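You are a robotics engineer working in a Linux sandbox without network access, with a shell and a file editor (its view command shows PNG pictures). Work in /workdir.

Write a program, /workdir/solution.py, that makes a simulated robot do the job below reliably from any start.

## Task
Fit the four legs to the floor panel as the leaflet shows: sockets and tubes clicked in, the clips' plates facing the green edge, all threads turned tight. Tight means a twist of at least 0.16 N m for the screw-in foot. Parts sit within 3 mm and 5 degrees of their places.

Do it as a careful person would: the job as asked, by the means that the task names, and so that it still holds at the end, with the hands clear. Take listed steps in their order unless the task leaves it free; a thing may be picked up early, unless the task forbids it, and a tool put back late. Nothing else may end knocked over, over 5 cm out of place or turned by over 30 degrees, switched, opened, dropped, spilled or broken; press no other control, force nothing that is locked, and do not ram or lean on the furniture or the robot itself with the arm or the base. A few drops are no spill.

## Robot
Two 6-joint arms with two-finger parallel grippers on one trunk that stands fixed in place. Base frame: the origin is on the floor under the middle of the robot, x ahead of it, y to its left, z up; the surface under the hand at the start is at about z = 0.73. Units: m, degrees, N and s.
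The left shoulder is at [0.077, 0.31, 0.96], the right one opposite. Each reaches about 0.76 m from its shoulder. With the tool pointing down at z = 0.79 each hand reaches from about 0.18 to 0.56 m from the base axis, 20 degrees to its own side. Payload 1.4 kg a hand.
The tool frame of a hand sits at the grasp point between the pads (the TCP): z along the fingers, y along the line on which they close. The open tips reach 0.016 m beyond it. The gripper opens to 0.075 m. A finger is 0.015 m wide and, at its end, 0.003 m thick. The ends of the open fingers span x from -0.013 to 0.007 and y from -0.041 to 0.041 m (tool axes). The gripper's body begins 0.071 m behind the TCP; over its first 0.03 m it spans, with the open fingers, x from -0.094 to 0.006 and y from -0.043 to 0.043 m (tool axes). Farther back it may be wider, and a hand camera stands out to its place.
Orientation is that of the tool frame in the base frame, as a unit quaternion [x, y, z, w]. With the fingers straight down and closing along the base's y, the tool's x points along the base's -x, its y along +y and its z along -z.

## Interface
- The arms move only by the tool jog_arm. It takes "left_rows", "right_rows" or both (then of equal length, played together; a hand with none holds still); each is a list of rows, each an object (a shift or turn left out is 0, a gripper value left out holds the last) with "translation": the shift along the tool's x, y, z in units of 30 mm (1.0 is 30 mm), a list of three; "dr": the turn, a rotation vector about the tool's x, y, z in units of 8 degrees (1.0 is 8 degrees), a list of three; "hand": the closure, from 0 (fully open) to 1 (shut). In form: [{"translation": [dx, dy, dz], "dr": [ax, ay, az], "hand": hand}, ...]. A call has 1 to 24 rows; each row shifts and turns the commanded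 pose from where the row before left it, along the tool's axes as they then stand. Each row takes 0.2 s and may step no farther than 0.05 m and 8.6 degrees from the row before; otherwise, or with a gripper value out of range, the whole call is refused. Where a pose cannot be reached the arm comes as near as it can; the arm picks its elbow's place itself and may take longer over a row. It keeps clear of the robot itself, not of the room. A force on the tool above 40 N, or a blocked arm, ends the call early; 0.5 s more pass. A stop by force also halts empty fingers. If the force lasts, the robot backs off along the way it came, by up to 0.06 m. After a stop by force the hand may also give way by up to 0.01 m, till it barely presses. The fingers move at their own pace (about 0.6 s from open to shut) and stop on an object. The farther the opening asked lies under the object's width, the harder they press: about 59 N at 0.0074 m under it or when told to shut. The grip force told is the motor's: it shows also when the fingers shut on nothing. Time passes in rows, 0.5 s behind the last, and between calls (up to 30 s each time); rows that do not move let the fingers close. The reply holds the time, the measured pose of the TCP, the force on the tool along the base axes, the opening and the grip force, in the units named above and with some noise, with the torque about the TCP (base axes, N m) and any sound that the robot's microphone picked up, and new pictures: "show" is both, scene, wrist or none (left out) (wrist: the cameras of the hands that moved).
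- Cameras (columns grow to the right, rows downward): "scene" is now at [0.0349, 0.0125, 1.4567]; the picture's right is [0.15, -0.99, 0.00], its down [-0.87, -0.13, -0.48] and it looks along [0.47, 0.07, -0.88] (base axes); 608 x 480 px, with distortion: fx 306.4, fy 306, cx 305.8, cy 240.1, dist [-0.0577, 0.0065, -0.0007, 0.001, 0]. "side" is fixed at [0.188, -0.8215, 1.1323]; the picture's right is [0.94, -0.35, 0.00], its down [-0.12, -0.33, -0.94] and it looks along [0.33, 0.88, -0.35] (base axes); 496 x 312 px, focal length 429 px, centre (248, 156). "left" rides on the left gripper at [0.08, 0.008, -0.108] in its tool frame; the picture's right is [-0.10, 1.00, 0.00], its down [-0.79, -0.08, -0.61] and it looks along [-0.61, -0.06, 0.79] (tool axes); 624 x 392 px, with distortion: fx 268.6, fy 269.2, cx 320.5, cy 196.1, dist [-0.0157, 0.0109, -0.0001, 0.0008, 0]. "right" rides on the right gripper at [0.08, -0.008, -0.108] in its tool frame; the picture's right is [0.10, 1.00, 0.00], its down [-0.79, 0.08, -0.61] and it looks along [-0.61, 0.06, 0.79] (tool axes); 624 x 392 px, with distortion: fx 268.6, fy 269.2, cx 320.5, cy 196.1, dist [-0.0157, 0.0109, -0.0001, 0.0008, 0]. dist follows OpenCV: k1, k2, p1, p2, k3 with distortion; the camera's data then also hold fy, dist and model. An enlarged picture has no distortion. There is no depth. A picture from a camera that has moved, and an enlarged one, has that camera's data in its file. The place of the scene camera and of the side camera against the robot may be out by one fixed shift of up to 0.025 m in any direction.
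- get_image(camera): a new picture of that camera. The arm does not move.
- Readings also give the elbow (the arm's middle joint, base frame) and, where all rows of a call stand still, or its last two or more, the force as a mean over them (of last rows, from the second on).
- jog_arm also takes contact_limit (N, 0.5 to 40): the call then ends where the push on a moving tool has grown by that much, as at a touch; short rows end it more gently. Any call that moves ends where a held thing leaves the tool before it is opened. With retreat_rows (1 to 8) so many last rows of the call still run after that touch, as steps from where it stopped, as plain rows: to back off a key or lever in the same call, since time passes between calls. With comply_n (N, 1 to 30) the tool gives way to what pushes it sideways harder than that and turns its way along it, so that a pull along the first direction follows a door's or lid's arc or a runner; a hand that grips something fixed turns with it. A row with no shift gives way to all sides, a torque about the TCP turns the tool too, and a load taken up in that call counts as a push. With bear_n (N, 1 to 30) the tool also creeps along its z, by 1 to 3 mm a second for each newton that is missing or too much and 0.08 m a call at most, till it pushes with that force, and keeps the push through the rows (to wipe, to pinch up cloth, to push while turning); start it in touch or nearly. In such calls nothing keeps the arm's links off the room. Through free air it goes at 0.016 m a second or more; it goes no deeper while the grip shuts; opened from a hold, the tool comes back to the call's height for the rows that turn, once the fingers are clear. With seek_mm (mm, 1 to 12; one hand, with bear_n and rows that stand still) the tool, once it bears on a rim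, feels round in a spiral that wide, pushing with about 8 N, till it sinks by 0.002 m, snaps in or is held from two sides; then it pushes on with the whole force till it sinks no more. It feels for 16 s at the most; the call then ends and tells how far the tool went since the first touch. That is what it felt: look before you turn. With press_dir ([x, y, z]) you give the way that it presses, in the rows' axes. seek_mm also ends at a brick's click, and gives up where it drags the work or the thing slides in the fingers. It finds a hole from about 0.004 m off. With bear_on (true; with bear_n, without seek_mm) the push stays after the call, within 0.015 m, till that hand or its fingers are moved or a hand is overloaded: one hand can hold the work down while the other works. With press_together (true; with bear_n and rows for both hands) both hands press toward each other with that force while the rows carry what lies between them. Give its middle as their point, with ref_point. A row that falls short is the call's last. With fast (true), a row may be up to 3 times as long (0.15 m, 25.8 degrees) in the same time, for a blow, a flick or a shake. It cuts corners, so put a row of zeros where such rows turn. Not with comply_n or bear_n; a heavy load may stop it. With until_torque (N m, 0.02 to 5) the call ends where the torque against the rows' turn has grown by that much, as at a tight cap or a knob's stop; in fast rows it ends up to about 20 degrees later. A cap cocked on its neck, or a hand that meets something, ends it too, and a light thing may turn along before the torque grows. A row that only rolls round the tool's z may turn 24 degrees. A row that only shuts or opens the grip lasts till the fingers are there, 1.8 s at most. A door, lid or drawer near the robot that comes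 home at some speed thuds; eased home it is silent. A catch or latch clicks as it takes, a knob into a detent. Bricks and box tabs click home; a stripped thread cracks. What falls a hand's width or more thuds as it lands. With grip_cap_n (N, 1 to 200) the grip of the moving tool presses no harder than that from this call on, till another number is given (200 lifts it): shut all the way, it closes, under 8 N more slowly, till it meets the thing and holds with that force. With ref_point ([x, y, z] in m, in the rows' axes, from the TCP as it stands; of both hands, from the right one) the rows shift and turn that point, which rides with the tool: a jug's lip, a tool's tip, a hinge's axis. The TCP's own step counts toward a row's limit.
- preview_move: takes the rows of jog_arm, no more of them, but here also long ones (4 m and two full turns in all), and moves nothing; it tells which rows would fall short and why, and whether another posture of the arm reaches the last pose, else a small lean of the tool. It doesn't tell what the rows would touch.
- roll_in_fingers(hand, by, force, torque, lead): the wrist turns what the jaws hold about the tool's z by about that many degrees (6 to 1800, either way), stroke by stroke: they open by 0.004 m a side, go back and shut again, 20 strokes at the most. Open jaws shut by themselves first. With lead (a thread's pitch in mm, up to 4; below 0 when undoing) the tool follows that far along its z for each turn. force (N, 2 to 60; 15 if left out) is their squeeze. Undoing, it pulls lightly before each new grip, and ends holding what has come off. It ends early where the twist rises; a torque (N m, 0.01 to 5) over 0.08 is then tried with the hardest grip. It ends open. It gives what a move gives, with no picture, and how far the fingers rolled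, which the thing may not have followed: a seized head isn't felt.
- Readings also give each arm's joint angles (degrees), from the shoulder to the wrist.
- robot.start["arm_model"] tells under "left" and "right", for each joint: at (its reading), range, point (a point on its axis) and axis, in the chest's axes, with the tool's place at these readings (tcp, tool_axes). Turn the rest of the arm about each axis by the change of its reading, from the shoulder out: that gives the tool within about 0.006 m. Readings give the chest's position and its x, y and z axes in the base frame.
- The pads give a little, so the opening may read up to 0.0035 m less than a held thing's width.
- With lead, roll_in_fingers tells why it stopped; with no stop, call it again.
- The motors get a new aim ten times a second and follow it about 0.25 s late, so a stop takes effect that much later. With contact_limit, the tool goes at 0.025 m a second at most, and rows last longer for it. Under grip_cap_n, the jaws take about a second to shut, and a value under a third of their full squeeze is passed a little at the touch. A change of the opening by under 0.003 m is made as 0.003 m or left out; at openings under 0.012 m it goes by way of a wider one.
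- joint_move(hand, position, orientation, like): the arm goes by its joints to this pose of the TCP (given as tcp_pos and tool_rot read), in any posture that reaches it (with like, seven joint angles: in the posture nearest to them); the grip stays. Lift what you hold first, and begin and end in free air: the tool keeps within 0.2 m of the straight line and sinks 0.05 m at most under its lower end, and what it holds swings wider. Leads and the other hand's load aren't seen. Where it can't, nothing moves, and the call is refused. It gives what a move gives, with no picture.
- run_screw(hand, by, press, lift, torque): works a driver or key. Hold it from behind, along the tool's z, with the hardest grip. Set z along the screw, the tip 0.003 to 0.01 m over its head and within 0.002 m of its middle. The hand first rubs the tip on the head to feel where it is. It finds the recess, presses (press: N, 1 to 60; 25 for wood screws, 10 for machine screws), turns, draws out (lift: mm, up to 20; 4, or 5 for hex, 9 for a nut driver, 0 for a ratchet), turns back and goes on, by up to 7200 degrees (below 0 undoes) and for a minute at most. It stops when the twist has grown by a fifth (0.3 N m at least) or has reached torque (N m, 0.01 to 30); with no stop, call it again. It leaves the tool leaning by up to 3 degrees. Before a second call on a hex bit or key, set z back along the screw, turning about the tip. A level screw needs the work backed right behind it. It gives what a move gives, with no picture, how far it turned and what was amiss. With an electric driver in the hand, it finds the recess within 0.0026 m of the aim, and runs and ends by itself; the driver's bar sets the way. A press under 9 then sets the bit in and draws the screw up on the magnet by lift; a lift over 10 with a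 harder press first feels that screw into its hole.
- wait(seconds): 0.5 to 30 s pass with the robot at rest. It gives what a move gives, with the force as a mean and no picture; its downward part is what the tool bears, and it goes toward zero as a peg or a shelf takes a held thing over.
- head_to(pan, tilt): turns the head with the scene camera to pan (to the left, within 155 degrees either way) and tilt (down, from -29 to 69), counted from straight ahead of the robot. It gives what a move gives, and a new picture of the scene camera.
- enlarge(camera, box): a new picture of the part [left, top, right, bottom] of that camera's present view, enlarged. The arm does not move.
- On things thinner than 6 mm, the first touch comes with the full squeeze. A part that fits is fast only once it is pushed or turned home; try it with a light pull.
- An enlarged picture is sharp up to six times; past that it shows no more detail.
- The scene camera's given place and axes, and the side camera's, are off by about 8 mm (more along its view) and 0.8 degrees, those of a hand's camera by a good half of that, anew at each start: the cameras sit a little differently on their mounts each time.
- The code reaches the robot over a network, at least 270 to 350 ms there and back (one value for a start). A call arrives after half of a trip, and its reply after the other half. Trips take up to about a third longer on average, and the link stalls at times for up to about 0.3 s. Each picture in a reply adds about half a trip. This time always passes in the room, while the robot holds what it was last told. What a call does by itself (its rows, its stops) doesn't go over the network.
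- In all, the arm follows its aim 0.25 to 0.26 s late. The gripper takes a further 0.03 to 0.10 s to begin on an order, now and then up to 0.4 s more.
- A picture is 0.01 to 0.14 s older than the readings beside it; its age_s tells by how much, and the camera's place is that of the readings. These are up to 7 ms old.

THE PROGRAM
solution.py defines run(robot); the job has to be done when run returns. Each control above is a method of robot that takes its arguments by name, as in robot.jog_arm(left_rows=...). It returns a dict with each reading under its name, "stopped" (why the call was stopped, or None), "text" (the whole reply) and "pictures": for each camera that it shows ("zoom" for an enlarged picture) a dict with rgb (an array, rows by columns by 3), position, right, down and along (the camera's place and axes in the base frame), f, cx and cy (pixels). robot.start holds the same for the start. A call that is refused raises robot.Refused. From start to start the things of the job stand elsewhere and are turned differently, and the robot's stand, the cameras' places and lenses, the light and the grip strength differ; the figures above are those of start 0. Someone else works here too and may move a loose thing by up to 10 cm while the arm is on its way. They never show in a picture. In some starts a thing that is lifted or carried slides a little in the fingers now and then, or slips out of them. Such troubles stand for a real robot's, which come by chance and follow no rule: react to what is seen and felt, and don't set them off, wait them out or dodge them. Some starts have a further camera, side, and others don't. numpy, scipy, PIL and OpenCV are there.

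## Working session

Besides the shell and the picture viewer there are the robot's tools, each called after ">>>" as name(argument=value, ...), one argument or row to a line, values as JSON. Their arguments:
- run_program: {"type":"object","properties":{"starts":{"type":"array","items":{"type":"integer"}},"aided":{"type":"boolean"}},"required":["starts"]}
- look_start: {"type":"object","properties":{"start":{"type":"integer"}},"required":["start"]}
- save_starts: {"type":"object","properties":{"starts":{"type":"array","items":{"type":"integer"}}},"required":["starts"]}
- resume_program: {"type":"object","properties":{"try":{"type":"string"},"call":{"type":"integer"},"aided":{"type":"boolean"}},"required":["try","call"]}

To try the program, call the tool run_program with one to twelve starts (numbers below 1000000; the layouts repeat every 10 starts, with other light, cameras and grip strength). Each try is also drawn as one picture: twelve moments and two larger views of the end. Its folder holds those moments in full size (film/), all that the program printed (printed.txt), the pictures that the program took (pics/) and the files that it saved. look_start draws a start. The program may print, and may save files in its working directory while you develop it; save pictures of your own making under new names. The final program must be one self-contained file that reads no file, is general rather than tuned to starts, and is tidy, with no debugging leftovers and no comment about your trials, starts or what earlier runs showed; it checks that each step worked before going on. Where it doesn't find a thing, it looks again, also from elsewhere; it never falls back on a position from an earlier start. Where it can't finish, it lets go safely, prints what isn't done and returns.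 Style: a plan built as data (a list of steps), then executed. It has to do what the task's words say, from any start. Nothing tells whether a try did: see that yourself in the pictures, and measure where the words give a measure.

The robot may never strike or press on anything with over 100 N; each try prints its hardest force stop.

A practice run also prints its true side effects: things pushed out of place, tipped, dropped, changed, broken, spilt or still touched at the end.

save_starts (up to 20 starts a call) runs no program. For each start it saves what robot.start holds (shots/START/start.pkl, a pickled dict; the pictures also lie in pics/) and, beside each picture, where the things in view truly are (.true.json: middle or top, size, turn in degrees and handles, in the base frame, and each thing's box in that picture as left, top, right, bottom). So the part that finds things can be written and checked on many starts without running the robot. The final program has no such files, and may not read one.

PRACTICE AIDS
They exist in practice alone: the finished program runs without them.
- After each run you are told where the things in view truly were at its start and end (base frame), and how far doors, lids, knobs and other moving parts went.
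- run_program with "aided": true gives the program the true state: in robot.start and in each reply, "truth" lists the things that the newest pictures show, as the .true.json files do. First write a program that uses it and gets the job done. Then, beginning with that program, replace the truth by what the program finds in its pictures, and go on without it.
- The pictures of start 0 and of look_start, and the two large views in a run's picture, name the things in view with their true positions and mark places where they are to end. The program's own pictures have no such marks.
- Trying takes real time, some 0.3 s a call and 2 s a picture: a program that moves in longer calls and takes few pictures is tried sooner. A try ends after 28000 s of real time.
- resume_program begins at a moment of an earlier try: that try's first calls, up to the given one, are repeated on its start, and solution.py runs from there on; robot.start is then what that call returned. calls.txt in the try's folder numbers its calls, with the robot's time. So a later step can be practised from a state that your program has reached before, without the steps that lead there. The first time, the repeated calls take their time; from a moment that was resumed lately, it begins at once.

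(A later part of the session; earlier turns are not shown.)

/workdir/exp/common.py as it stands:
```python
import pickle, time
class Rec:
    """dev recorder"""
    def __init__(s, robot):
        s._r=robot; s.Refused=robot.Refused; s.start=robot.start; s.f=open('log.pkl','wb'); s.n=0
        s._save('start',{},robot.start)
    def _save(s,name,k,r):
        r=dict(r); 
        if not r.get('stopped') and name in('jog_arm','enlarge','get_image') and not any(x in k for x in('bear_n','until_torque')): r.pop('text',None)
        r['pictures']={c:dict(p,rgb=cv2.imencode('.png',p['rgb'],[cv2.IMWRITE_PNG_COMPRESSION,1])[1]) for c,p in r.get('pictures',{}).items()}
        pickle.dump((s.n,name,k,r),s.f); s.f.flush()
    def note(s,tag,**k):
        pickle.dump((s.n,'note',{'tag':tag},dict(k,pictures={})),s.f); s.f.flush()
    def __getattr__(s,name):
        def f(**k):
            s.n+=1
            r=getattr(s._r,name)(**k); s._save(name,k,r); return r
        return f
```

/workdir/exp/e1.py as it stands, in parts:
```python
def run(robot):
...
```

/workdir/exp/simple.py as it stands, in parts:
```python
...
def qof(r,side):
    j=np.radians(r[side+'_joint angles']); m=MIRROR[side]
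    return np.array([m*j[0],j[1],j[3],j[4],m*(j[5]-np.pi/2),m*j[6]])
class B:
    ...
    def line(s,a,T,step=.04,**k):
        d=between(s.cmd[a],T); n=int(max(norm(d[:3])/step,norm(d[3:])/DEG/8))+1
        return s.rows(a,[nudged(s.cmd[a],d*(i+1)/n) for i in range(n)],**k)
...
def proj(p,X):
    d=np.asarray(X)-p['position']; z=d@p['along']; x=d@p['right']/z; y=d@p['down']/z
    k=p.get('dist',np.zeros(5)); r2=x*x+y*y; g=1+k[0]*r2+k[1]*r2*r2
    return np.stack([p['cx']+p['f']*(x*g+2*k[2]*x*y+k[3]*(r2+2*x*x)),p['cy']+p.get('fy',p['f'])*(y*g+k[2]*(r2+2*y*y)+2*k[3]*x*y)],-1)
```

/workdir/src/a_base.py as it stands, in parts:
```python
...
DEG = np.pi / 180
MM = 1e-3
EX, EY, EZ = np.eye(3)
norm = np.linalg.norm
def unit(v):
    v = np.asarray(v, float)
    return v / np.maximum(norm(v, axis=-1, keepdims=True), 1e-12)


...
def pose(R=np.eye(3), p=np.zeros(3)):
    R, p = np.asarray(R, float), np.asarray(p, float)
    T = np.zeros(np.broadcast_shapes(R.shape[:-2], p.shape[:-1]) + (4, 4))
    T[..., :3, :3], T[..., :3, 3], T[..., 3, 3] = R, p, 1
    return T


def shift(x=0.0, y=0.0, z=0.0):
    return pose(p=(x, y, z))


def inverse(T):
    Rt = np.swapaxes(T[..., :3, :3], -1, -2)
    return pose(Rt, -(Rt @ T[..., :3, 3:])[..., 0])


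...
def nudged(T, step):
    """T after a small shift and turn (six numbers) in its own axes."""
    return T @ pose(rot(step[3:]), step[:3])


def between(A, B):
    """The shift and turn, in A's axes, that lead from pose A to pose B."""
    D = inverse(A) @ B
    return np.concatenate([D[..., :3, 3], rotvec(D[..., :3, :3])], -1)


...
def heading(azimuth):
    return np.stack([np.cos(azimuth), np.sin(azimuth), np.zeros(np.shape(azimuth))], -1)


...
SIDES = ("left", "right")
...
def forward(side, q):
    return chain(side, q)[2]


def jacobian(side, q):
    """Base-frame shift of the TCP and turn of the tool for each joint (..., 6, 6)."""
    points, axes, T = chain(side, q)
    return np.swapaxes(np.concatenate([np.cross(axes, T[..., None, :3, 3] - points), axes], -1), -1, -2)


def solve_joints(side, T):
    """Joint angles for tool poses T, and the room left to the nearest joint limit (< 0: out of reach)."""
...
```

View /workdir/v/a.png

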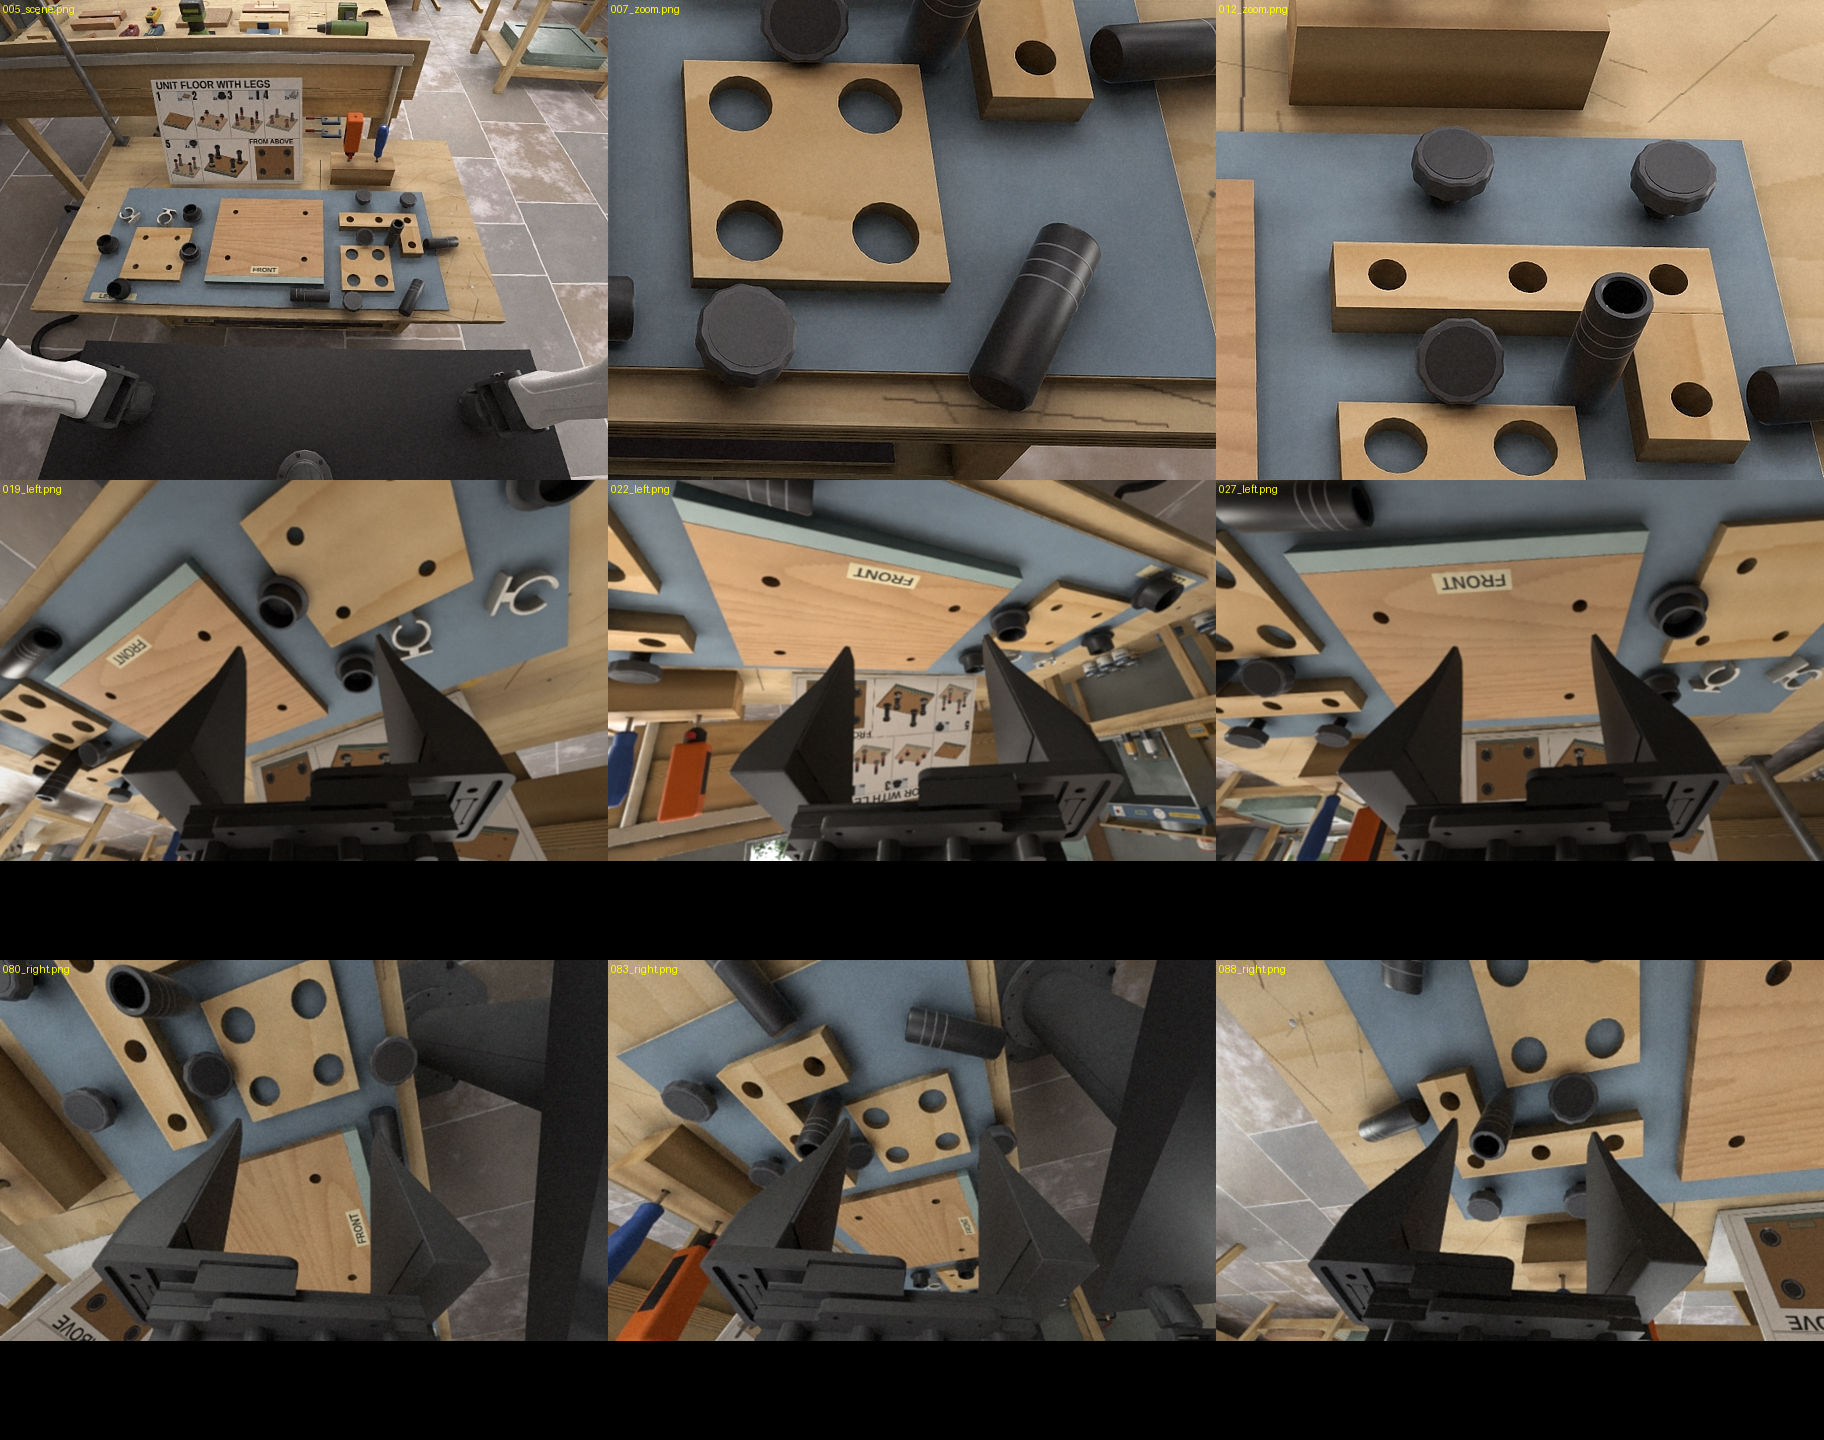

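```bash
cd /workdir
cat > dev.py <<'E'
import pickle, glob, json, numpy as np, cv2, sys
np.set_printoptions(precision=4,suppress=True,linewidth=200)
def load(run,pics=True):
    if not run.startswith('runs/'): run='runs/'+run
    f=open(run+'/log.pkl','rb'); out=[]
    while True:
        try: n,name,k,r=pickle.load(f)
        except Exception: break
        if pics:
            for p in r['pictures'].values(): p['rgb']=cv2.imdecode(p['rgb'],1)
        out.append((n,name,k,r))
    return out
def dec(p):
    return dict(p,rgb=cv2.imdecode(p['rgb'],1)) if p['rgb'].ndim<3 else p
def save(name,rgb): cv2.imwrite('v/'+name+'.png',np.ascontiguousarray(rgb[...,::-1]) if rgb.ndim==3 else rgb)
def grid(ims,cols,w=None):
    ims=[np.dstack([i]*3) if i.ndim==2 else i for i in ims]
    if w: ims=[cv2.resize(i,(w,int(i.shape[0]*w/i.shape[1])),interpolation=cv2.INTER_AREA if i.shape[1]>w else cv2.INTER_CUBIC) for i in ims]
    h=max(i.shape[0] for i in ims); w=max(i.shape[1] for i in ims)
    W=np.zeros((h*((len(ims)+cols-1)//cols),w*cols,3),np.uint8)
    for j,i in enumerate(ims): W[(j//cols)*h:(j//cols)*h+i.shape[0],(j%cols)*w:(j%cols)*w+i.shape[1]]=i
    return W
PANELS={0:(.476,.11),1:(.476,-.04),2:(.526,.06),3:(.476,.11),4:(.426,.06),5:(.426,.01),6:(.476,.11),7:(.476,-.09),8:(.476,.01),9:(.426,.11)}
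def truth(s):
    th={}
    for f in glob.glob(f'/workdir/shots/{s%20}/pics/*.true.json'):
        for t in json.load(open(f))['things']: th[(t['name'],tuple(t['centre']))]=t
    return [t for k,t in sorted(th.items())]
def src(*names):
    g=sys._getframe(1).f_globals
    for f in sorted(glob.glob('/workdir/src/*.py')):
        if not names or f.split('/')[-1][0] in names: exec(compile(open(f).read(),f,'exec'),g)
E
cat > t.py <<'E'
from dev import *; src('a'); exec(open('exp/simple.py').read())
L=load('004_start1'); c=np.array([.475,-.04])
Z=[r['pictures']['zoom'] for n,nm,k,r in L if nm=='enlarge']
s=.00055; ys=np.arange(.5,-.5,-s); xs=np.arange(.25,-.25,-s)
X=np.stack(np.broadcast_arrays(xs[:,None]+c[0],ys[None]+c[1],.757),-1)
M=np.zeros(X.shape,np.uint8)
for p in Z:
    uv=proj(p,X).astype(np.float32); im=cv2.remap(p['rgb'],uv[...,0],uv[...,1],cv2.INTER_LINEAR)
    ok=(uv[...,0]>0)&(uv[...,0]<606)&(uv[...,1]>0)&(uv[...,1]<478); M[ok]=im[ok]
for y in np.arange(-.45,.5,.05):
    u=int((.5-y)/s); cv2.line(M,(u,0),(u,999),(255,0,0),1); cv2.putText(M,'%d'%round(y*1000),(u+2,12),0,.45,(255,255,255))
for x in np.arange(-.2,.25,.05):
    v=int((.25-x)/s); cv2.line(M,(0,v),(1999,v),(255,0,0),1); cv2.putText(M,'%d'%round(x*1000),(2,v-2),0,.45,(255,255,255))
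save('a',M)
names={}
for n,nm,k,r in L:
    for t in r.get('truth',[]): names[t['name']]=t
for t in names.values(): print(t)
E
python3 t.py
```

```text
{'name': 'plinth clip', 'centre': [0.528, 0.166, 0.748], 'size': [0.042, 0.053, 0.018], 'yaw': 126.0, 'tilt': 0, 'foot_top_z': [0.739, 0.757]}
{'name': 'leg socket', 'centre': [0.344, 0.393, 0.757], 'size': [0.056, 0.056, 0.037], 'yaw': -177.0, 'tilt': 0, 'foot_top_z': [0.739, 0.776]}
{'name': 'leg tube', 'centre': [0.643, -0.368, 0.755], 'size': [0.032, 0.032, 0.095], 'yaw': 43.0, 'tilt': 90, 'foot_top_z': [0.736, 0.773]}
{'name': 'screw-in foot', 'centre': [0.633, -0.277, 0.758], 'size': [0.048, 0.048, 0.039], 'yaw': 147.0, 'tilt': 0, 'foot_top_z': [0.739, 0.778]}
{'name': 'leg kit board', 'centre': [0.475, -0.04, 0.747], 'size': [0.92, 0.38, 0.035], 'yaw': -90.0, 'tilt': 0, 'foot_top_z': [0.73, 0.765]}
{'name': 'unit floor panel', 'centre': [0.476, -0.04, 0.748], 'size': [0.3, 0.268, 0.018], 'yaw': -90.0, 'tilt': 0, 'foot_top_z': [0.739, 0.757]}
{'name': 'legs leaflet', 'centre': [0.8, 0.136, 0.863], 'size': [0.42, 0.193, 0.265], 'yaw': -95.0, 'tilt': 0, 'foot_top_z': [0.73, 0.995]}
{'name': 'cross screwdriver', 'centre': [0.73, -0.351, 0.831], 'size': [0.032, 0.028, 0.19], 'yaw': -90.0, 'tilt': 1, 'foot_top_z': [0.736, 0.926]}
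{'name': 'electric cross screwdriver', 'centre': [0.729, -0.268, 0.889], 'size': [0.042, 0.042, 0.134], 'yaw': -90.0, 'tilt': 0, 'foot_top_z': [0.822, 0.956]}
{'name': 'way bar (green end pushed in: it drives in; red: o', 'centre': [0.724, -0.268, 0.838], 'moves': 'slides', 'axis': [-1.0, 0.0, -0.01], 'now': 0.005, 'shut_open': [-0.005, 0.005]}
```

View /workdir/v/a.png

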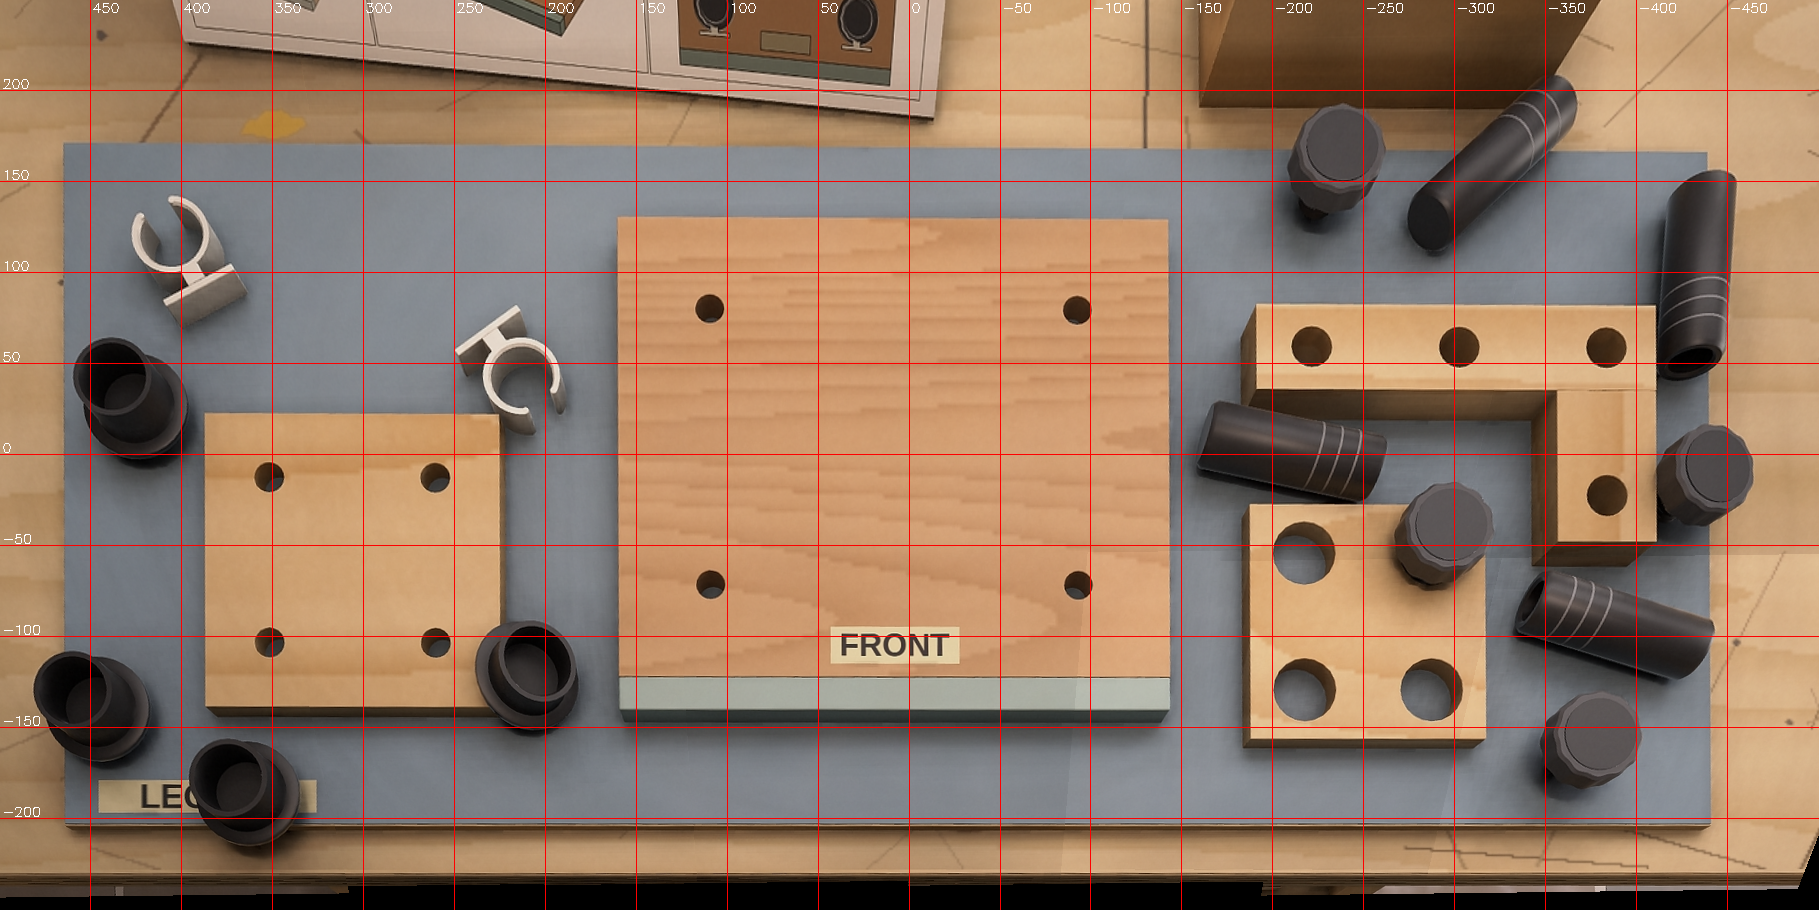

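```bash
cd /workdir && cat > cal1.py <<'E'
from dev import *; src('a'); exec(open('exp/simple.py').read())
# geometry params (mm)
G0=dict(bx0=-190,bx1=190,by0=-460,by1=460,px0=-133,px1=135,py0=-150,py1=150,pz=757,pg=-115,hx0=-65,hx1=85,hy0=-100,hy1=100,hr=7.7,
 sx0=-130,sx1=30,sy0=215,sy1=375,sz=753,shx0=-95,shx1=-5,shy0=250,shy1=340,sr=8,
 tx0=-150,tx1=-20,ty0=-325,ty1=-195,tz=751,thx0=-122,thx1=-47,thy0=-295,thy1=-225,tr=17,
 fx0=37,fx1=83,fy0=-412,fy1=-195,fz=765,gx0=-45,gy1=-358,fhx=60,fhx2=-20,fhy0=-385,fhy1=-305,fhy2=-225,fr=11)
def model(g):
    g=type('G',(),g); P=[];N=[];K=[]
    boxes=[(g.bx0,g.bx1,g.by0,g.by1,739),(g.px0,g.px1,g.py0,g.py1,g.pz),(g.sx0,g.sx1,g.sy0,g.sy1,g.sz),(g.tx0,g.tx1,g.ty0,g.ty1,g.tz),(g.fx0,g.fx1,g.fy0,g.fy1,g.fz),(g.gx0,g.fx0,g.fy0,g.gy1,g.fz)]
    for b,(x0,x1,y0,y1,z) in enumerate(boxes):
        for a,c,n in(((x0,y0),(x0,y1),-EX),((x1,y0),(x1,y1),EX),((x0,y0),(x1,y0),-EY),((x0,y1),(x1,y1),EY)):
            for t in np.linspace(.04,.96,[50,36,20,16,14,8][b]):
                P.append([a[0]+t*(c[0]-a[0]),a[1]+t*(c[1]-a[1]),z]);N.append(n);K.append(0 if b==0 else 1)
    holes=[(x,y,g.pz,g.hr) for x in(g.hx0,g.hx1) for y in(g.hy0,g.hy1)]+[(x,y,g.sz,g.sr) for x in(g.shx0,g.shx1) for y in(g.shy0,g.shy1)]+[(x,y,g.tz,g.tr) for x in(g.thx0,g.thx1) for y in(g.thy0,g.thy1)]+[(g.fhx,y,g.fz,g.fr) for y in(g.fhy0,g.fhy1,g.fhy2)]+[(g.fhx2,g.fhy0,g.fz,g.fr)]
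    for x,y,z,r in holes:
        for a in np.arange(16)*np.pi/8:
            P.append(np.array([x,y,z])+r*heading(a));N.append(-heading(a));K.append(2)
    return np.array(P)*MM,np.array(N),np.array(K),np.array(boxes)*MM
def cam(p): return pose(Rotation.from_matrix(np.stack([p['right'],p['down'],p['along']],1)).as_matrix(),p['position'])
def pj(p,T,X):
    return proj(dict(p,position=T[:3,3],right=T[:3,0],down=T[:3,1],along=T[:3,2]),X)
def samp(im,uv): return cv2.remap(im,uv[...,0].astype(np.float32).reshape(len(uv),-1),uv[...,1].astype(np.float32).reshape(len(uv),-1),cv2.INTER_LINEAR,borderMode=cv2.BORDER_REPLICATE).reshape(uv.shape[:-1])
def inside(p,T,X,m=4):
    uv=pj(p,T,X);h,w=p['rgb'].shape[:2]; z=(X-T[:3,3])@T[:3,2]
    ok=(z>.5*norm(X-T[:3,3],axis=1))&(uv[:,0]>m)&(uv[:,0]<w-m)&(uv[:,1]>m)&(uv[:,1]<h-m)
    if 'mask' in p: ok&=samp(p['mask'],np.clip(uv,0,1000))<.01
    return ok
def coarse(p,T,g):
    B=model(g)[3]; xs,ys=np.meshgrid(np.arange(-.2,.21,.008),np.arange(-.5,.5,.008)); X=np.stack([xs.ravel(),ys.ravel(),np.full(xs.size,.73)],1); lab=np.ones(len(X))
    for i,b in enumerate(B):
        m=(X[:,0]>b[0])&(X[:,0]<b[1])&(X[:,1]>b[2])&(X[:,1]<b[3]); X[m,2]=b[4]; lab[m]=-1 if i==0 else 1
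    im=cv2.GaussianBlur(p['rgb'].astype(np.float32),(0,0),1); c=np.log((im[...,0]+8)/(im[...,2]+8)); w=np.clip((c-.15)/.15,-1,1)*(im.sum(2)>150)
    for s in(12,6,3):
        W=cv2.GaussianBlur(w,(0,0),s); ok=inside(p,T,X,2*s); Xo=X[ok]; l=lab[ok]
        from scipy.optimize import minimize
        f=lambda d:-(samp(W,pj(p,nudged(T,d*np.array([.004]*3+[.02]*3)),Xo))*l).mean()+.002*(d[:3]**2).sum()
        r=minimize(f,np.zeros(6),method='L-BFGS-B',options=dict(eps=.05,maxiter=15)); T=nudged(T,r.x*np.array([.004]*3+[.02]*3))
    return T
def measure(p,T,g,R):
    P,N,K,B=model(g); ok=inside(p,T,P,R); idx=np.where(ok)[0]
    if len(idx)==0: return idx,np.zeros((0,2)),np.zeros((0,2))
    P,N,K=P[idx],N[idx],K[idx]; uv=pj(p,T,P); t=unit(pj(p,T,P+1e-4*np.cross(EZ,N))-uv); n=t[:,::-1]*[1,-1]
    n*=np.sign(((pj(p,T,P+1e-4*N)-uv)*n).sum(1))[:,None]; n[K==0]*=-1
    im=p['rgb'].astype(np.float32)[...,0]
    s=np.arange(-R-1,R+1.1,.5); pr=sum(samp(im,uv[:,None]+s[None,:,None]*n[:,None]+o*t[:,None]) for o in(-1,0,1))/3
    gr=-ndimage.gaussian_filter1d(pr,1.6,axis=1,order=1)*2; j=np.argmax((gr*np.exp(-.5*(s/R)**2))[:,1:-1],1)+1; i=np.arange(len(j))
    j=np.clip(j+np.argmax(np.stack([gr[i,j-1],gr[i,j],gr[i,j+1]]),0)-1,1,len(s)-2)
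    a,b,c=gr[i,j-1],gr[i,j],gr[i,j+1]; d=s[j]+.5*.5*(a-c)/np.minimum(a-2*b+c,-1e-6); good=(b>10)&(b>=a)&(b>=c)
    return idx[good],n[good],(uv+d[:,None]*n)[good]
def fit(p,T,g,Rs=(8,4,3,2)):
    P=model(g)[0]
    for R in Rs:
        idx,n,u=measure(p,T,g,R)
        r=least_squares(lambda d:np.r_[((pj(p,nudged(T,d),P[idx])-u)*n).sum(1),d[:3]*30],np.zeros(6),loss='cauchy',f_scale=R/6); T=nudged(T,r.x)
    return T,(idx,n,u),r.fun[:-3]
if __name__=='__main__':
    out=[]
    for s in (0,1,2):
        L=load(f'004_start{s}'); O=shift(PANELS[s][0]-.001,PANELS[s][1])
        for side in SIDES:
            V=[(r,L[i+1][3][side]) for i,(n,nm,k,r) in enumerate(L) if nm=='jog_arm' and side in r['pictures']]
            mx=np.percentile([r['pictures'][side]['rgb'][...,0].astype(int)-r['pictures'][side]['rgb'][...,2] for r,c in V],92,axis=0)
            mask=cv2.dilate(cv2.morphologyEx((mx<25).astype(np.uint8),cv2.MORPH_OPEN,np.ones((3,3))),np.ones((9,9))); mask[:150]=0
            for r,c in V:
                p=r['pictures'][side]; p['mask']=mask.astype(np.float32); T0=inverse(O)@cam(p); T=coarse(p,T0,G0); T,m,e=fit(p,T,G0)
                d=between(T0,T)
                if s==0 and side=='left': print(s,side,len(e),'%.2f'%np.median(abs(e)),(d[:3]*1e3).round(1),(d[3:]/DEG).round(1))
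                out.append(dict(s=s,side=side,p=p,T=T,T0=T0,m=m,r={k:v for k,v in r.items() if k!='pictures'},cmd=c,O=O,e=np.median(abs(e))))
    print(np.round([o['e'] for o in out],2))
    pickle.dump(out,open('cal1.pkl','wb'))
E
time python3 cal1.py
```

```text
0 left 496 0.34 [ 6.   3.6 -2.5] [ 1.4 -2.2 -1. ]
0 left 421 0.21 [8.6 1.2 6.3] [1.4 0.3 3.7]
0 left 401 0.39 [11.8  3.8 -0.5] [ 2.4 -0.2  1.8]
0 left 410 0.28 [ 8.7  5.3 -0.2] [ 3.  -0.5  1.2]
0 left 236 0.24 [ 3.2  7.1 -3. ] [ 2.5 -0.1  1.4]
0 left 455 0.32 [13.  -1.2 -0.2] [ 2.9 -1.2  0.7]
0 left 217 0.16 [ 9.8 -7.9 -2.9] [ 0.4 -3.  -1. ]
0 left 408 0.31 [10.  -0.6 -1.1] [ 2.6 -1.7  0.1]
0 left 377 0.33 [ 8.2  4.8 -1.6] [ 2.3 -2.  -0.3]
0 left 577 0.39 [12.3 -1.7  8.4] [0.1 0.2 3.8]
0 left 292 0.24 [10.2  3.  -2.8] [ 2.  -2.3 -0.8]
0 left 297 0.24 [10.3  6.1 -0.5] [ 2.8 -0.3  1.1]
0 left 310 0.30 [ 9.4 -2.1 -2.2] [ 0.1 -2.9 -1.6]
0 left 449 0.35 [ 6.1  1.9 -1.1] [ 2.1 -2.1 -0.4]
0 left 369 0.41 [18.4  0.6  5.1] [ 1.6 -0.6  2.6]
0 left 229 0.19 [13.7  7.5 -4.6] [ 2.3 -1.9 -0.5]
0 left 367 0.33 [5.7 3.5 0.3] [ 2.1 -1.9 -0.6]
0 left 248 0.28 [11.2  5.6 -3.6] [ 1.6 -2.5 -0.7]
0 left 153 0.12 [11.5  4.6 -3.7] [ 1.6 -2.4 -0.5]
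0 left 424 0.24 [10.2  4.1  4. ] [2.5 0.1 2.7]
0 left 301 0.24 [6.7 5.7 0.3] [2.6 0.1 2. ]
0 left 308 0.19 [1.4 2.2 5.6] [-0.   0.9  3.1]
[0.34 0.21 0.39 0.28 0.24 0.32 0.16 0.31 0.33 0.39 0.24 0.24 0.3  0.35 0.41 0.19 0.33 0.28 0.12 0.24 0.24 0.19 0.4  0.33 0.37 0.35 0.29 0.46 0.28 0.37 0.28 0.27 0.26 0.4  0.36 0.27 0.35 0.29 0.28
 0.31 0.35 0.34 0.33 0.36 0.13 0.25 0.3  0.2  0.26 0.27 0.2  0.19 0.16 0.14 0.23 0.29 0.14 0.25 0.25 0.18 0.18 0.33 0.29 0.2  0.34 0.18 0.27 0.18 0.31 0.34 0.34 0.25 0.29 0.4  0.24 0.31 0.41 0.44
 0.28 0.35 0.39 0.25 0.32 0.18 0.25 0.24 0.3  0.45 0.32 0.24 0.28 0.23 0.46 0.28 0.22 0.56 0.28 0.4  0.3  0.36 0.14 0.4  0.4  0.34 0.32 0.3  0.29 0.22 0.27 0.31 0.41 0.3  0.34 0.34 0.39 0.29 0.52
 0.26 0.39 0.36 0.4  0.39 0.36 0.44 0.39 0.49 0.47 0.39 0.31 0.32 0.32 0.34]
real	0m30.749s
user	0m56.534s
sys	0m1.150s
```

```bash
cd /workdir && cat > cal2.py <<'E'
from cal1 import *
out=pickle.load(open('cal1.pkl','rb'))
g=dict(G0); fixed=('by0','by1','px1','py0','py1','px0'); keys=[k for k in g if k not in fixed]
for it in range(4):
    P=model(g)[0]; dP=[(model(dict(g,**{k:g[k]+1}))[0]-P) for k in keys]
    H=np.eye(len(keys)+1)*1e-3; b=np.zeros(len(keys)+1)
    for o in out:
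        p,T=o['p'],o['T']; T,(idx,n,u),e=fit(p,T,g,(3,2)); o['T']=T; o['m']=(idx,n,u); o['e']=np.median(abs(e))
        f=lambda T,P:((pj(p,T,P)-u)*n).sum(1); e=f(T,P[idx]); w=1/np.sqrt(1+(e/.3)**2)
        Jx=np.stack([(f(T,P[idx]+1e-5*a)-e)/1e-5 for a in np.eye(3)],1)
        A=np.stack([(f(nudged(T,d*1e-5),P[idx])-e)/1e-5 for d in np.eye(6)],1)*w[:,None]
        Bm=np.stack([(Jx*d[idx]).sum(1) for d in dP]+[np.ones(len(e))],1)*w[:,None]
        o['H']=A.T@A
        Bm-=A@np.linalg.lstsq(A,Bm,rcond=None)[0]; H+=Bm.T@Bm; b+=Bm.T@(e*w)
    d=-np.linalg.solve(H,b)
    for k,x in zip(keys,d): g[k]+=x
    print(it,np.median([o['e'] for o in out]),d[-1])
print({k:round(float(v),1) for k,v in g.items()})
pickle.dump(out,open('cal2.pkl','wb'))
E
export OMP_NUM_THREADS=1 OPENBLAS_NUM_THREADS=1; time python3 cal2.py
cat > cal3.py <<'E'
from cal1 import *
out=pickle.load(open('cal2.pkl','rb'))
# joint stiffness
for s in (0,1,2):
  for side in SIDES:
    D=[o for o in out if o['s']==s and o['side']==side]
    q=np.array([qof(o['r'],side) for o in D]); qc=np.array([solve_joints(side,o['cmd'])[0] for o in D])
    tau=np.array([jacobian(side,a).T@np.r_[o['r'][side+'_mean force'],o['r'][side+'_torque']] for a,o in zip(q,D)])
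    e=q-qc
    print(s,side,'k',np.array([np.polyfit(e[:,j],tau[:,j],1)[0] for j in range(6)]).round(1),'corr',np.array([np.corrcoef(e[:,j],tau[:,j])[0,1] for j in range(6)]).round(2),'mean e',(e.mean(0)/DEG).round(2),'sd',(e.std(0)/DEG).round(2),'mean tau',tau.mean(0).round(2))
    if s==0 and side=='left': print(np.c_[q/DEG,e/DEG,tau].round(2))
E
python3 cal3.py
```

```text
0 0.3036822201834426 0.1505066947200729
1 0.21370571649336212 0.16476178156650773
2 0.20333272663921764 0.16315068061077173
3 0.20215658694295105 0.16184546062500374
{'bx0': -191.1, 'bx1': 189.4, 'by0': -460.0, 'by1': 460.0, 'px0': -133.0, 'px1': 135.0, 'py0': -150.0, 'py1': 150.0, 'pz': 756.8, 'pg': -115.0, 'hx0': -65.2, 'hx1': 85.2, 'hy0': -100.1, 'hy1': 100.1, 'hr': 7.5, 'sx0': -130.3, 'sx1': 29.6, 'sy0': 215.4, 'sy1': 375.3, 'sz': 752.9, 'shx0': -95.5, 'shx1': -5.3, 'shy0': 250.4, 'shy1': 340.5, 'sr': 7.9, 'tx0': -147.2, 'tx1': -18.2, 'ty0': -325.5, 'ty1': -195.5, 'tz': 752.7, 'thx0': -120.3, 'thx1': -45.1, 'thy0': -295.6, 'thy1': -225.4, 'tr': 17.2, 'fx0': 37.1, 'fx1': 83.3, 'fy0': -412.8, 'fy1': -195.4, 'fz': 764.8, 'gx0': -44.9, 'gy1': -358.9, 'fhx': 60.2, 'fhx2': -20.0, 'fhy0': -385.8, 'fhy1': -305.6, 'fhy2': -225.4, 'fr': 10.8}
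0 left k [-0.  -0.5 -2.3  3.9 -1.   0.8] corr [-0.   -0.05 -0.09  0.15 -0.24  0.23] mean e [-0.77  2.72 -2.84  1.36 -0.03 -0.21] sd [3.02 3.47 3.78 2.71 1.89 2.98] mean tau [0.04 0.17 0.24 0.21 0.03 0.02]
[[   7.8    22.6    94.5    57.3     3.1    33.9    -0.02   -0.45   -0.74    0.83   -0.49   -0.47    0.02   -0.53   -0.52   -0.06   -0.08    0.01]
 [ -52.3    10.9   113.7    51.1   -32.6   -79.9    -0.31    1.45   -0.96    0.75    0.93    0.14   -0.49   -0.33   -1.65   -1.14    0.19   -0.12]
 [ -40.6    22.2    91.6    61.5    -3.5   -34.9    -0.38   -0.96    1.13   -0.65   -0.63   -0.72   -0.37    0.77    2.12    1.43    0.06    0.09]
 [ -26.3    14.3   109.1    45.     -6.5   -29.6     0.2     1.97   -0.91    0.22    0.83   -0.45   -0.08   -0.47   -1.86   -1.32    0.12   -0.17]
 [  -4.7    19.2    97.     60.7    -2.8   -40.5    -0.08   -1.3     1.42   -0.75   -0.63    0.63   -0.19    0.66    2.05    1.39   -0.1     0.23]
 [ -34.3   -24.3   140.4    33.     -5.    -10.      0.85    0.84   -0.69    0.61    1.05   -0.29    0.26   -0.49   -1.58   -0.93   -0.11   -0.03]
 [ -41.5    47.4    57.5    79.4   -12.3    68.5     0.31   -1.05    1.04   -0.58    0.87   -0.91    0.99    1.12    2.31    1.83    0.15   -0.41]
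 [ -25.5   -20.4   134.5    39.7     4.8    11.3    -0.36    0.69   -0.99    0.86   -0.66    0.61   -0.18   -0.46   -1.43   -0.81    0.02    0.05]
 [ -12.3    -3.3   126.6    48.5     1.9    10.4    -0.15   -0.04    0.68   -0.76    0.49    0.59   -0.25    0.53    1.63    0.95    0.22   -0.05]
 [ -75.7    20.1    97.7    67.7   -30.   -101.2     0.22   -0.74   -0.23    0.21    0.97    0.83    0.51    0.64    1.8     1.19    0.04    0.26]
 [ -18.2    13.9   102.2    61.      1.8    31.     -0.07    1.08   -1.21    1.01   -0.52   -0.5    -0.11   -0.2    -1.08   -0.84    0.03    0.01]
 [ -25.4    39.3    62.7    69.6    -4.1   -31.4     0.33   -1.22    1.16   -0.91    0.59    0.67   -0.01    1.01    2.15    1.69   -0.01    0.23]
 [ -15.7    38.4    73.2    68.2     9.1    78.9    -0.25    1.94   -1.17    0.84   -0.93   -0.81   -0.26   -0.59   -2.16   -1.85   -0.      0.26]
 [  -5.4    15.6   107.7    41.2     5.5    16.8    -0.47    1.44   -0.9     0.84    0.42    0.53   -0.15   -0.42   -1.78   -1.27    0.11    0.11]
 [ -63.3   -47.4   141.5    73.    -24.2   -57.7     8.42    8.55   -4.94   -5.55    5.     10.65    0.13   -0.26   -0.92   -0.43   -0.41    0.05]
 [ -25.3    39.8    70.9    86.1    -4.9    11.6    -2.79    7.     -9.16    4.96   -1.46   -1.91    0.21    0.68    1.72    1.1     0.02   -0.13]
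 [  -2.8   -28.1   137.3    56.1     5.     23.2    -9.93    6.56   -6.61    2.83   -5.8    -7.56   -0.02   -0.34   -1.22   -0.59    0.03   -0.04]
 [ -10.9    31.7    91.2    71.8    -7.6    29.4    -3.44    5.11   -5.36    4.21   -0.66   -3.08    0.3     0.55    1.48    0.9     0.14   -0.17]
 [ -21.6    36.6    81.6    75.2    -7.6    31.1    -2.89    5.04   -6.92    5.19   -0.96   -1.92    0.13    0.25    1.19    0.92    0.14   -0.2 ]
 [ -42.2    12.    113.9    44.5   -22.    -55.2    -1.41    8.77   -8.4     5.23    1.37    0.39   -0.15   -0.41   -1.63   -1.07    0.08   -0.1 ]
 [ -20.7    21.1    92.6    56.8   -15.2   -45.8    -3.04    7.25   -7.66    4.1    -2.13   -1.82    0.3     0.74    2.19    1.52   -0.11    0.14]
 [ -47.9    44.5    62.7    84.5   -21.4  -109.7    -1.7     7.81  -10.97    6.53    1.6     0.85    0.3     1.26    2.56    1.98    0.13    0.39]]
0 right k [ 19.9 -23.6  61.3 -51.1   4.6   8.2] corr [ 0.58 -0.76  0.63 -0.45  0.47  0.5 ] mean e [-0.15  0.3  -0.39  0.25  0.03  0.32] sd [0.45 1.2  1.09 0.67 0.74 0.7 ] mean tau [0.03 0.2  0.29 0.28 0.02 0.02]
1 left k [ 2.1 -8.9 14.1 -6.6 -0.4  0.4] corr [ 0.31 -0.46  0.37 -0.17 -0.12  0.1 ] mean e [-0.87  0.49 -1.12  1.15  0.21  1.99] sd [1.48 1.85 2.57 1.84 1.26 2.48] mean tau [ 0.03  0.28  0.6   0.51 -0.01 -0.04]
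1 right k [-0.3 -0.1  0.1  0.5  0.1  0. ] corr [-0.17 -0.03  0.01  0.06  0.08  0.03] mean e [-28.12  -7.32   0.15   6.91   3.58  28.53] sd [ 7.59 13.49 16.17  8.06  7.04  5.89] mean tau [-0.02 -0.01 -0.11 -0.08  0.03 -0.02]
2 left k [-0.  -0.3  0.6 -0.7 -0.1 -0. ] corr [-0.01 -0.21  0.17 -0.14 -0.22 -0.02] mean e [ 8.18  0.46 -6.03  6.82  5.76 26.41] sd [14.76 23.41 28.16 13.96  9.78 44.11] mean tau [ 0.06  0.16  0.25  0.23 -0.01 -0.02]
2 right k [ 28.8 -23.4  93.1 -59.6  -0.3   8.8] corr [ 0.6  -0.7   0.92 -0.72 -0.04  0.53] mean e [-0.08  0.14 -0.04  0.04 -0.01 -0.04] sd [0.28 0.97 0.92 0.79 0.79 0.53] mean tau [-0.04  0.1   0.01  0.03  0.01 -0.01]
real	0m14.361s
user	0m13.391s
sys	0m0.745s
```

```bash
cd /workdir && export OMP_NUM_THREADS=1 OPENBLAS_NUM_THREADS=1; cat > t.py <<'E'
from dev import *; src('a'); exec(open('exp/simple.py').read())
for s in range(3):
    L=load(f'004_start{s}',False); std=set(L[0][3])
    for i,(n,nm,k,r) in enumerate(L):
        if nm=='jog_arm':
            ex={a:b for a,b in r.items() if a not in std and 'mean force' not in a and 'allow a turn' not in a}
            side='left' if 'left_rows' in k else 'right'
            if ex or r['stopped']: print(s,n,ex,r['stopped'],(qof(r,side)/DEG).round(0),r[side+'_tcp_pos'],(between(L[i+1][3][side],forward(side,qof(r,side)))*1e3).round(0))
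E
python3 t.py | cut -c1-330 | head -20
cat > cal3.py <<'E'
from cal1 import *
out=pickle.load(open('cal2.pkl','rb'))
for s,side in((2,'right'),(0,'right')):
    D=[o for o in out if o['s']==s and o['side']==side]
    q=np.array([qof(o['r'],side) for o in D]); qc=np.array([solve_joints(side,o['cmd'])[0] for o in D]); e=q-qc
    J=jacobian(side,q); W=np.array([np.r_[o['r'][side+'_mean force'],o['r'][side+'_torque']] for o in D])
    def pred(x):
        S=np.r_[1,1,1,[x[6]]*3]; Js=J*S[:,None]
        return S*np.linalg.solve(Js@Js.transpose(0,2,1)+x[7]**2*np.eye(6),Js@(e*x[:6]+x[8:])[...,None])[...,0]
    r=least_squares(lambda x:((pred(x)-W)/[.3,.3,.3,.03,.03,.03]).ravel(),[80,80,80,10,10,10,.2,.05]+[0]*6)
    print(r.x.round(3),r.fun.reshape(-1,6).std(0))
E
python3 cal3.py
```

```text
0 44 {'left hand out of reach, approached as far as the arm can': "row 10 (row 10: the arm would meet the robot's body; short by 0.006 m and 1.0 degrees)"} None [-63. -47. 141.  73. -24. -57.] [0.1373, 0.221, 0.9413] [-16. -21.  -6.  -1.  75.  55.]
0 60 {'left hand out of reach, approached as far as the arm can': 'row 1 (row 1: joint 4 at its end (1 is at the shoulder); short by 0.007 m and 0.0 degrees)'} None [ -48.   45.   59.   86.  -21. -110.] [0.3646, -0.0034, 0.9031] [ 36. -15.  24. -30.  14.  54.]
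1 42 {'left hand out of reach, approached as far as the arm can': "row 14 (row 14: the arm would meet the robot's body; short by 0.017 m and 7.0 degrees)"} None [ -1. -31. 139.  52.   3.  12.] [0.2347, 0.2962, 0.9249] [-15.   1.  -7.  32.  34. 138.]
1 62 {'right hand out of reach, approached as far as the arm can': 'row 14 (row 14: joint 4 at its end (1 is at the shoulder); short by 0.037 m and 8.0 degrees)'} None [-16.  34.  53.  86.  -2. -41.] [0.4451, -0.4346, 1.0075] [256.  30. -70. 145. -16. 999.]
1 83 {'right hand out of reach, approached as far as the arm can': 'row 5 (row 5: joint 6 at its end (1 is at the shoulder); short by 0.011 m and 4.0 degrees)'} None [ 42.  19.  90.  83.  27. 116.] [0.3282, -0.1143, 0.9489] [-148.   36.   46.  506.   64.  842.]
1 108 {'right hand out of reach, approached as far as the arm can': 'row 6 (row 6: joint 4 at its end (1 is at the shoulder); short by 0.023 m and 2.0 degrees)'} None [-73. -27. 116.  87.   0.  44.] [0.1258, -0.4135, 1.0163] [124.  45. -28.  37. 113. 640.]
2 44 {'left hand out of reach, approached as far as the arm can': "row 3 (row 3: the arm would meet the robot's body; short by 0.006 m and 1.0 degrees)"} None [ -2. -43. 146.  55.  12.  27.] [0.2061, 0.2788, 0.9206] [ 0.  4. -2.  6.  5.  6.]
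2 46 {'left hand out of reach, approached as far as the arm can': "row 1 (row 1: the arm would meet the robot's body; short by 0.008 m and 2.0 degrees)"} None [ -5. -38. 142.  55.  10.  20.] [0.2134, 0.2702, 0.9272] [-143.  315.    1.  452.  -89. 1201.]
2 56 {'left hand out of reach, approached as far as the arm can': 'row 3 (row 3: joint 4 at its end (1 is at the shoulder); short by 0.022 m and 4.0 degrees)'} None [16. 31. 58. 87. 21. 89.] [0.4652, 0.3941, 1.0057] [-201.  223.    2.  351.   80.  913.]
2 58 {'left hand out of reach, approached as far as the arm can': 'row 1 (row 1: joint 4 at its end (1 is at the shoulder); short by 0.009 m and 4.0 degrees)'} None [14. 31. 58. 88. 21. 92.] [0.4701, 0.381, 1.0061] [  18.   45. -127. -158.  -24. -207.]
2 60 {'left hand out of reach, approached as far as the arm can': 'row 1 (row 1: joint 4 at its end (1 is at the shoulder); short by 0.038 m and 0.0 degrees)'} None [14. 31. 58. 88. 21. 93.] [0.4695, 0.3812, 1.0058] [  31.   44.  -89. -155.  -25. -204.]
[ 50.913  27.35  162.752  -0.362  13.434  66.793  -0.034   0.115   0.029  -0.023   0.36   -0.179  -0.014   0.077] [6.1927 3.8847 2.585  1.7283 1.5123 0.8197]
[12.346 19.948 34.547 -1.375  6.29   6.567 -0.    -0.     0.02   0.214  0.623  0.448  0.019  0.006] [14.1585  5.5609  5.7456  2.3637  3.0486  1.9005]
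```

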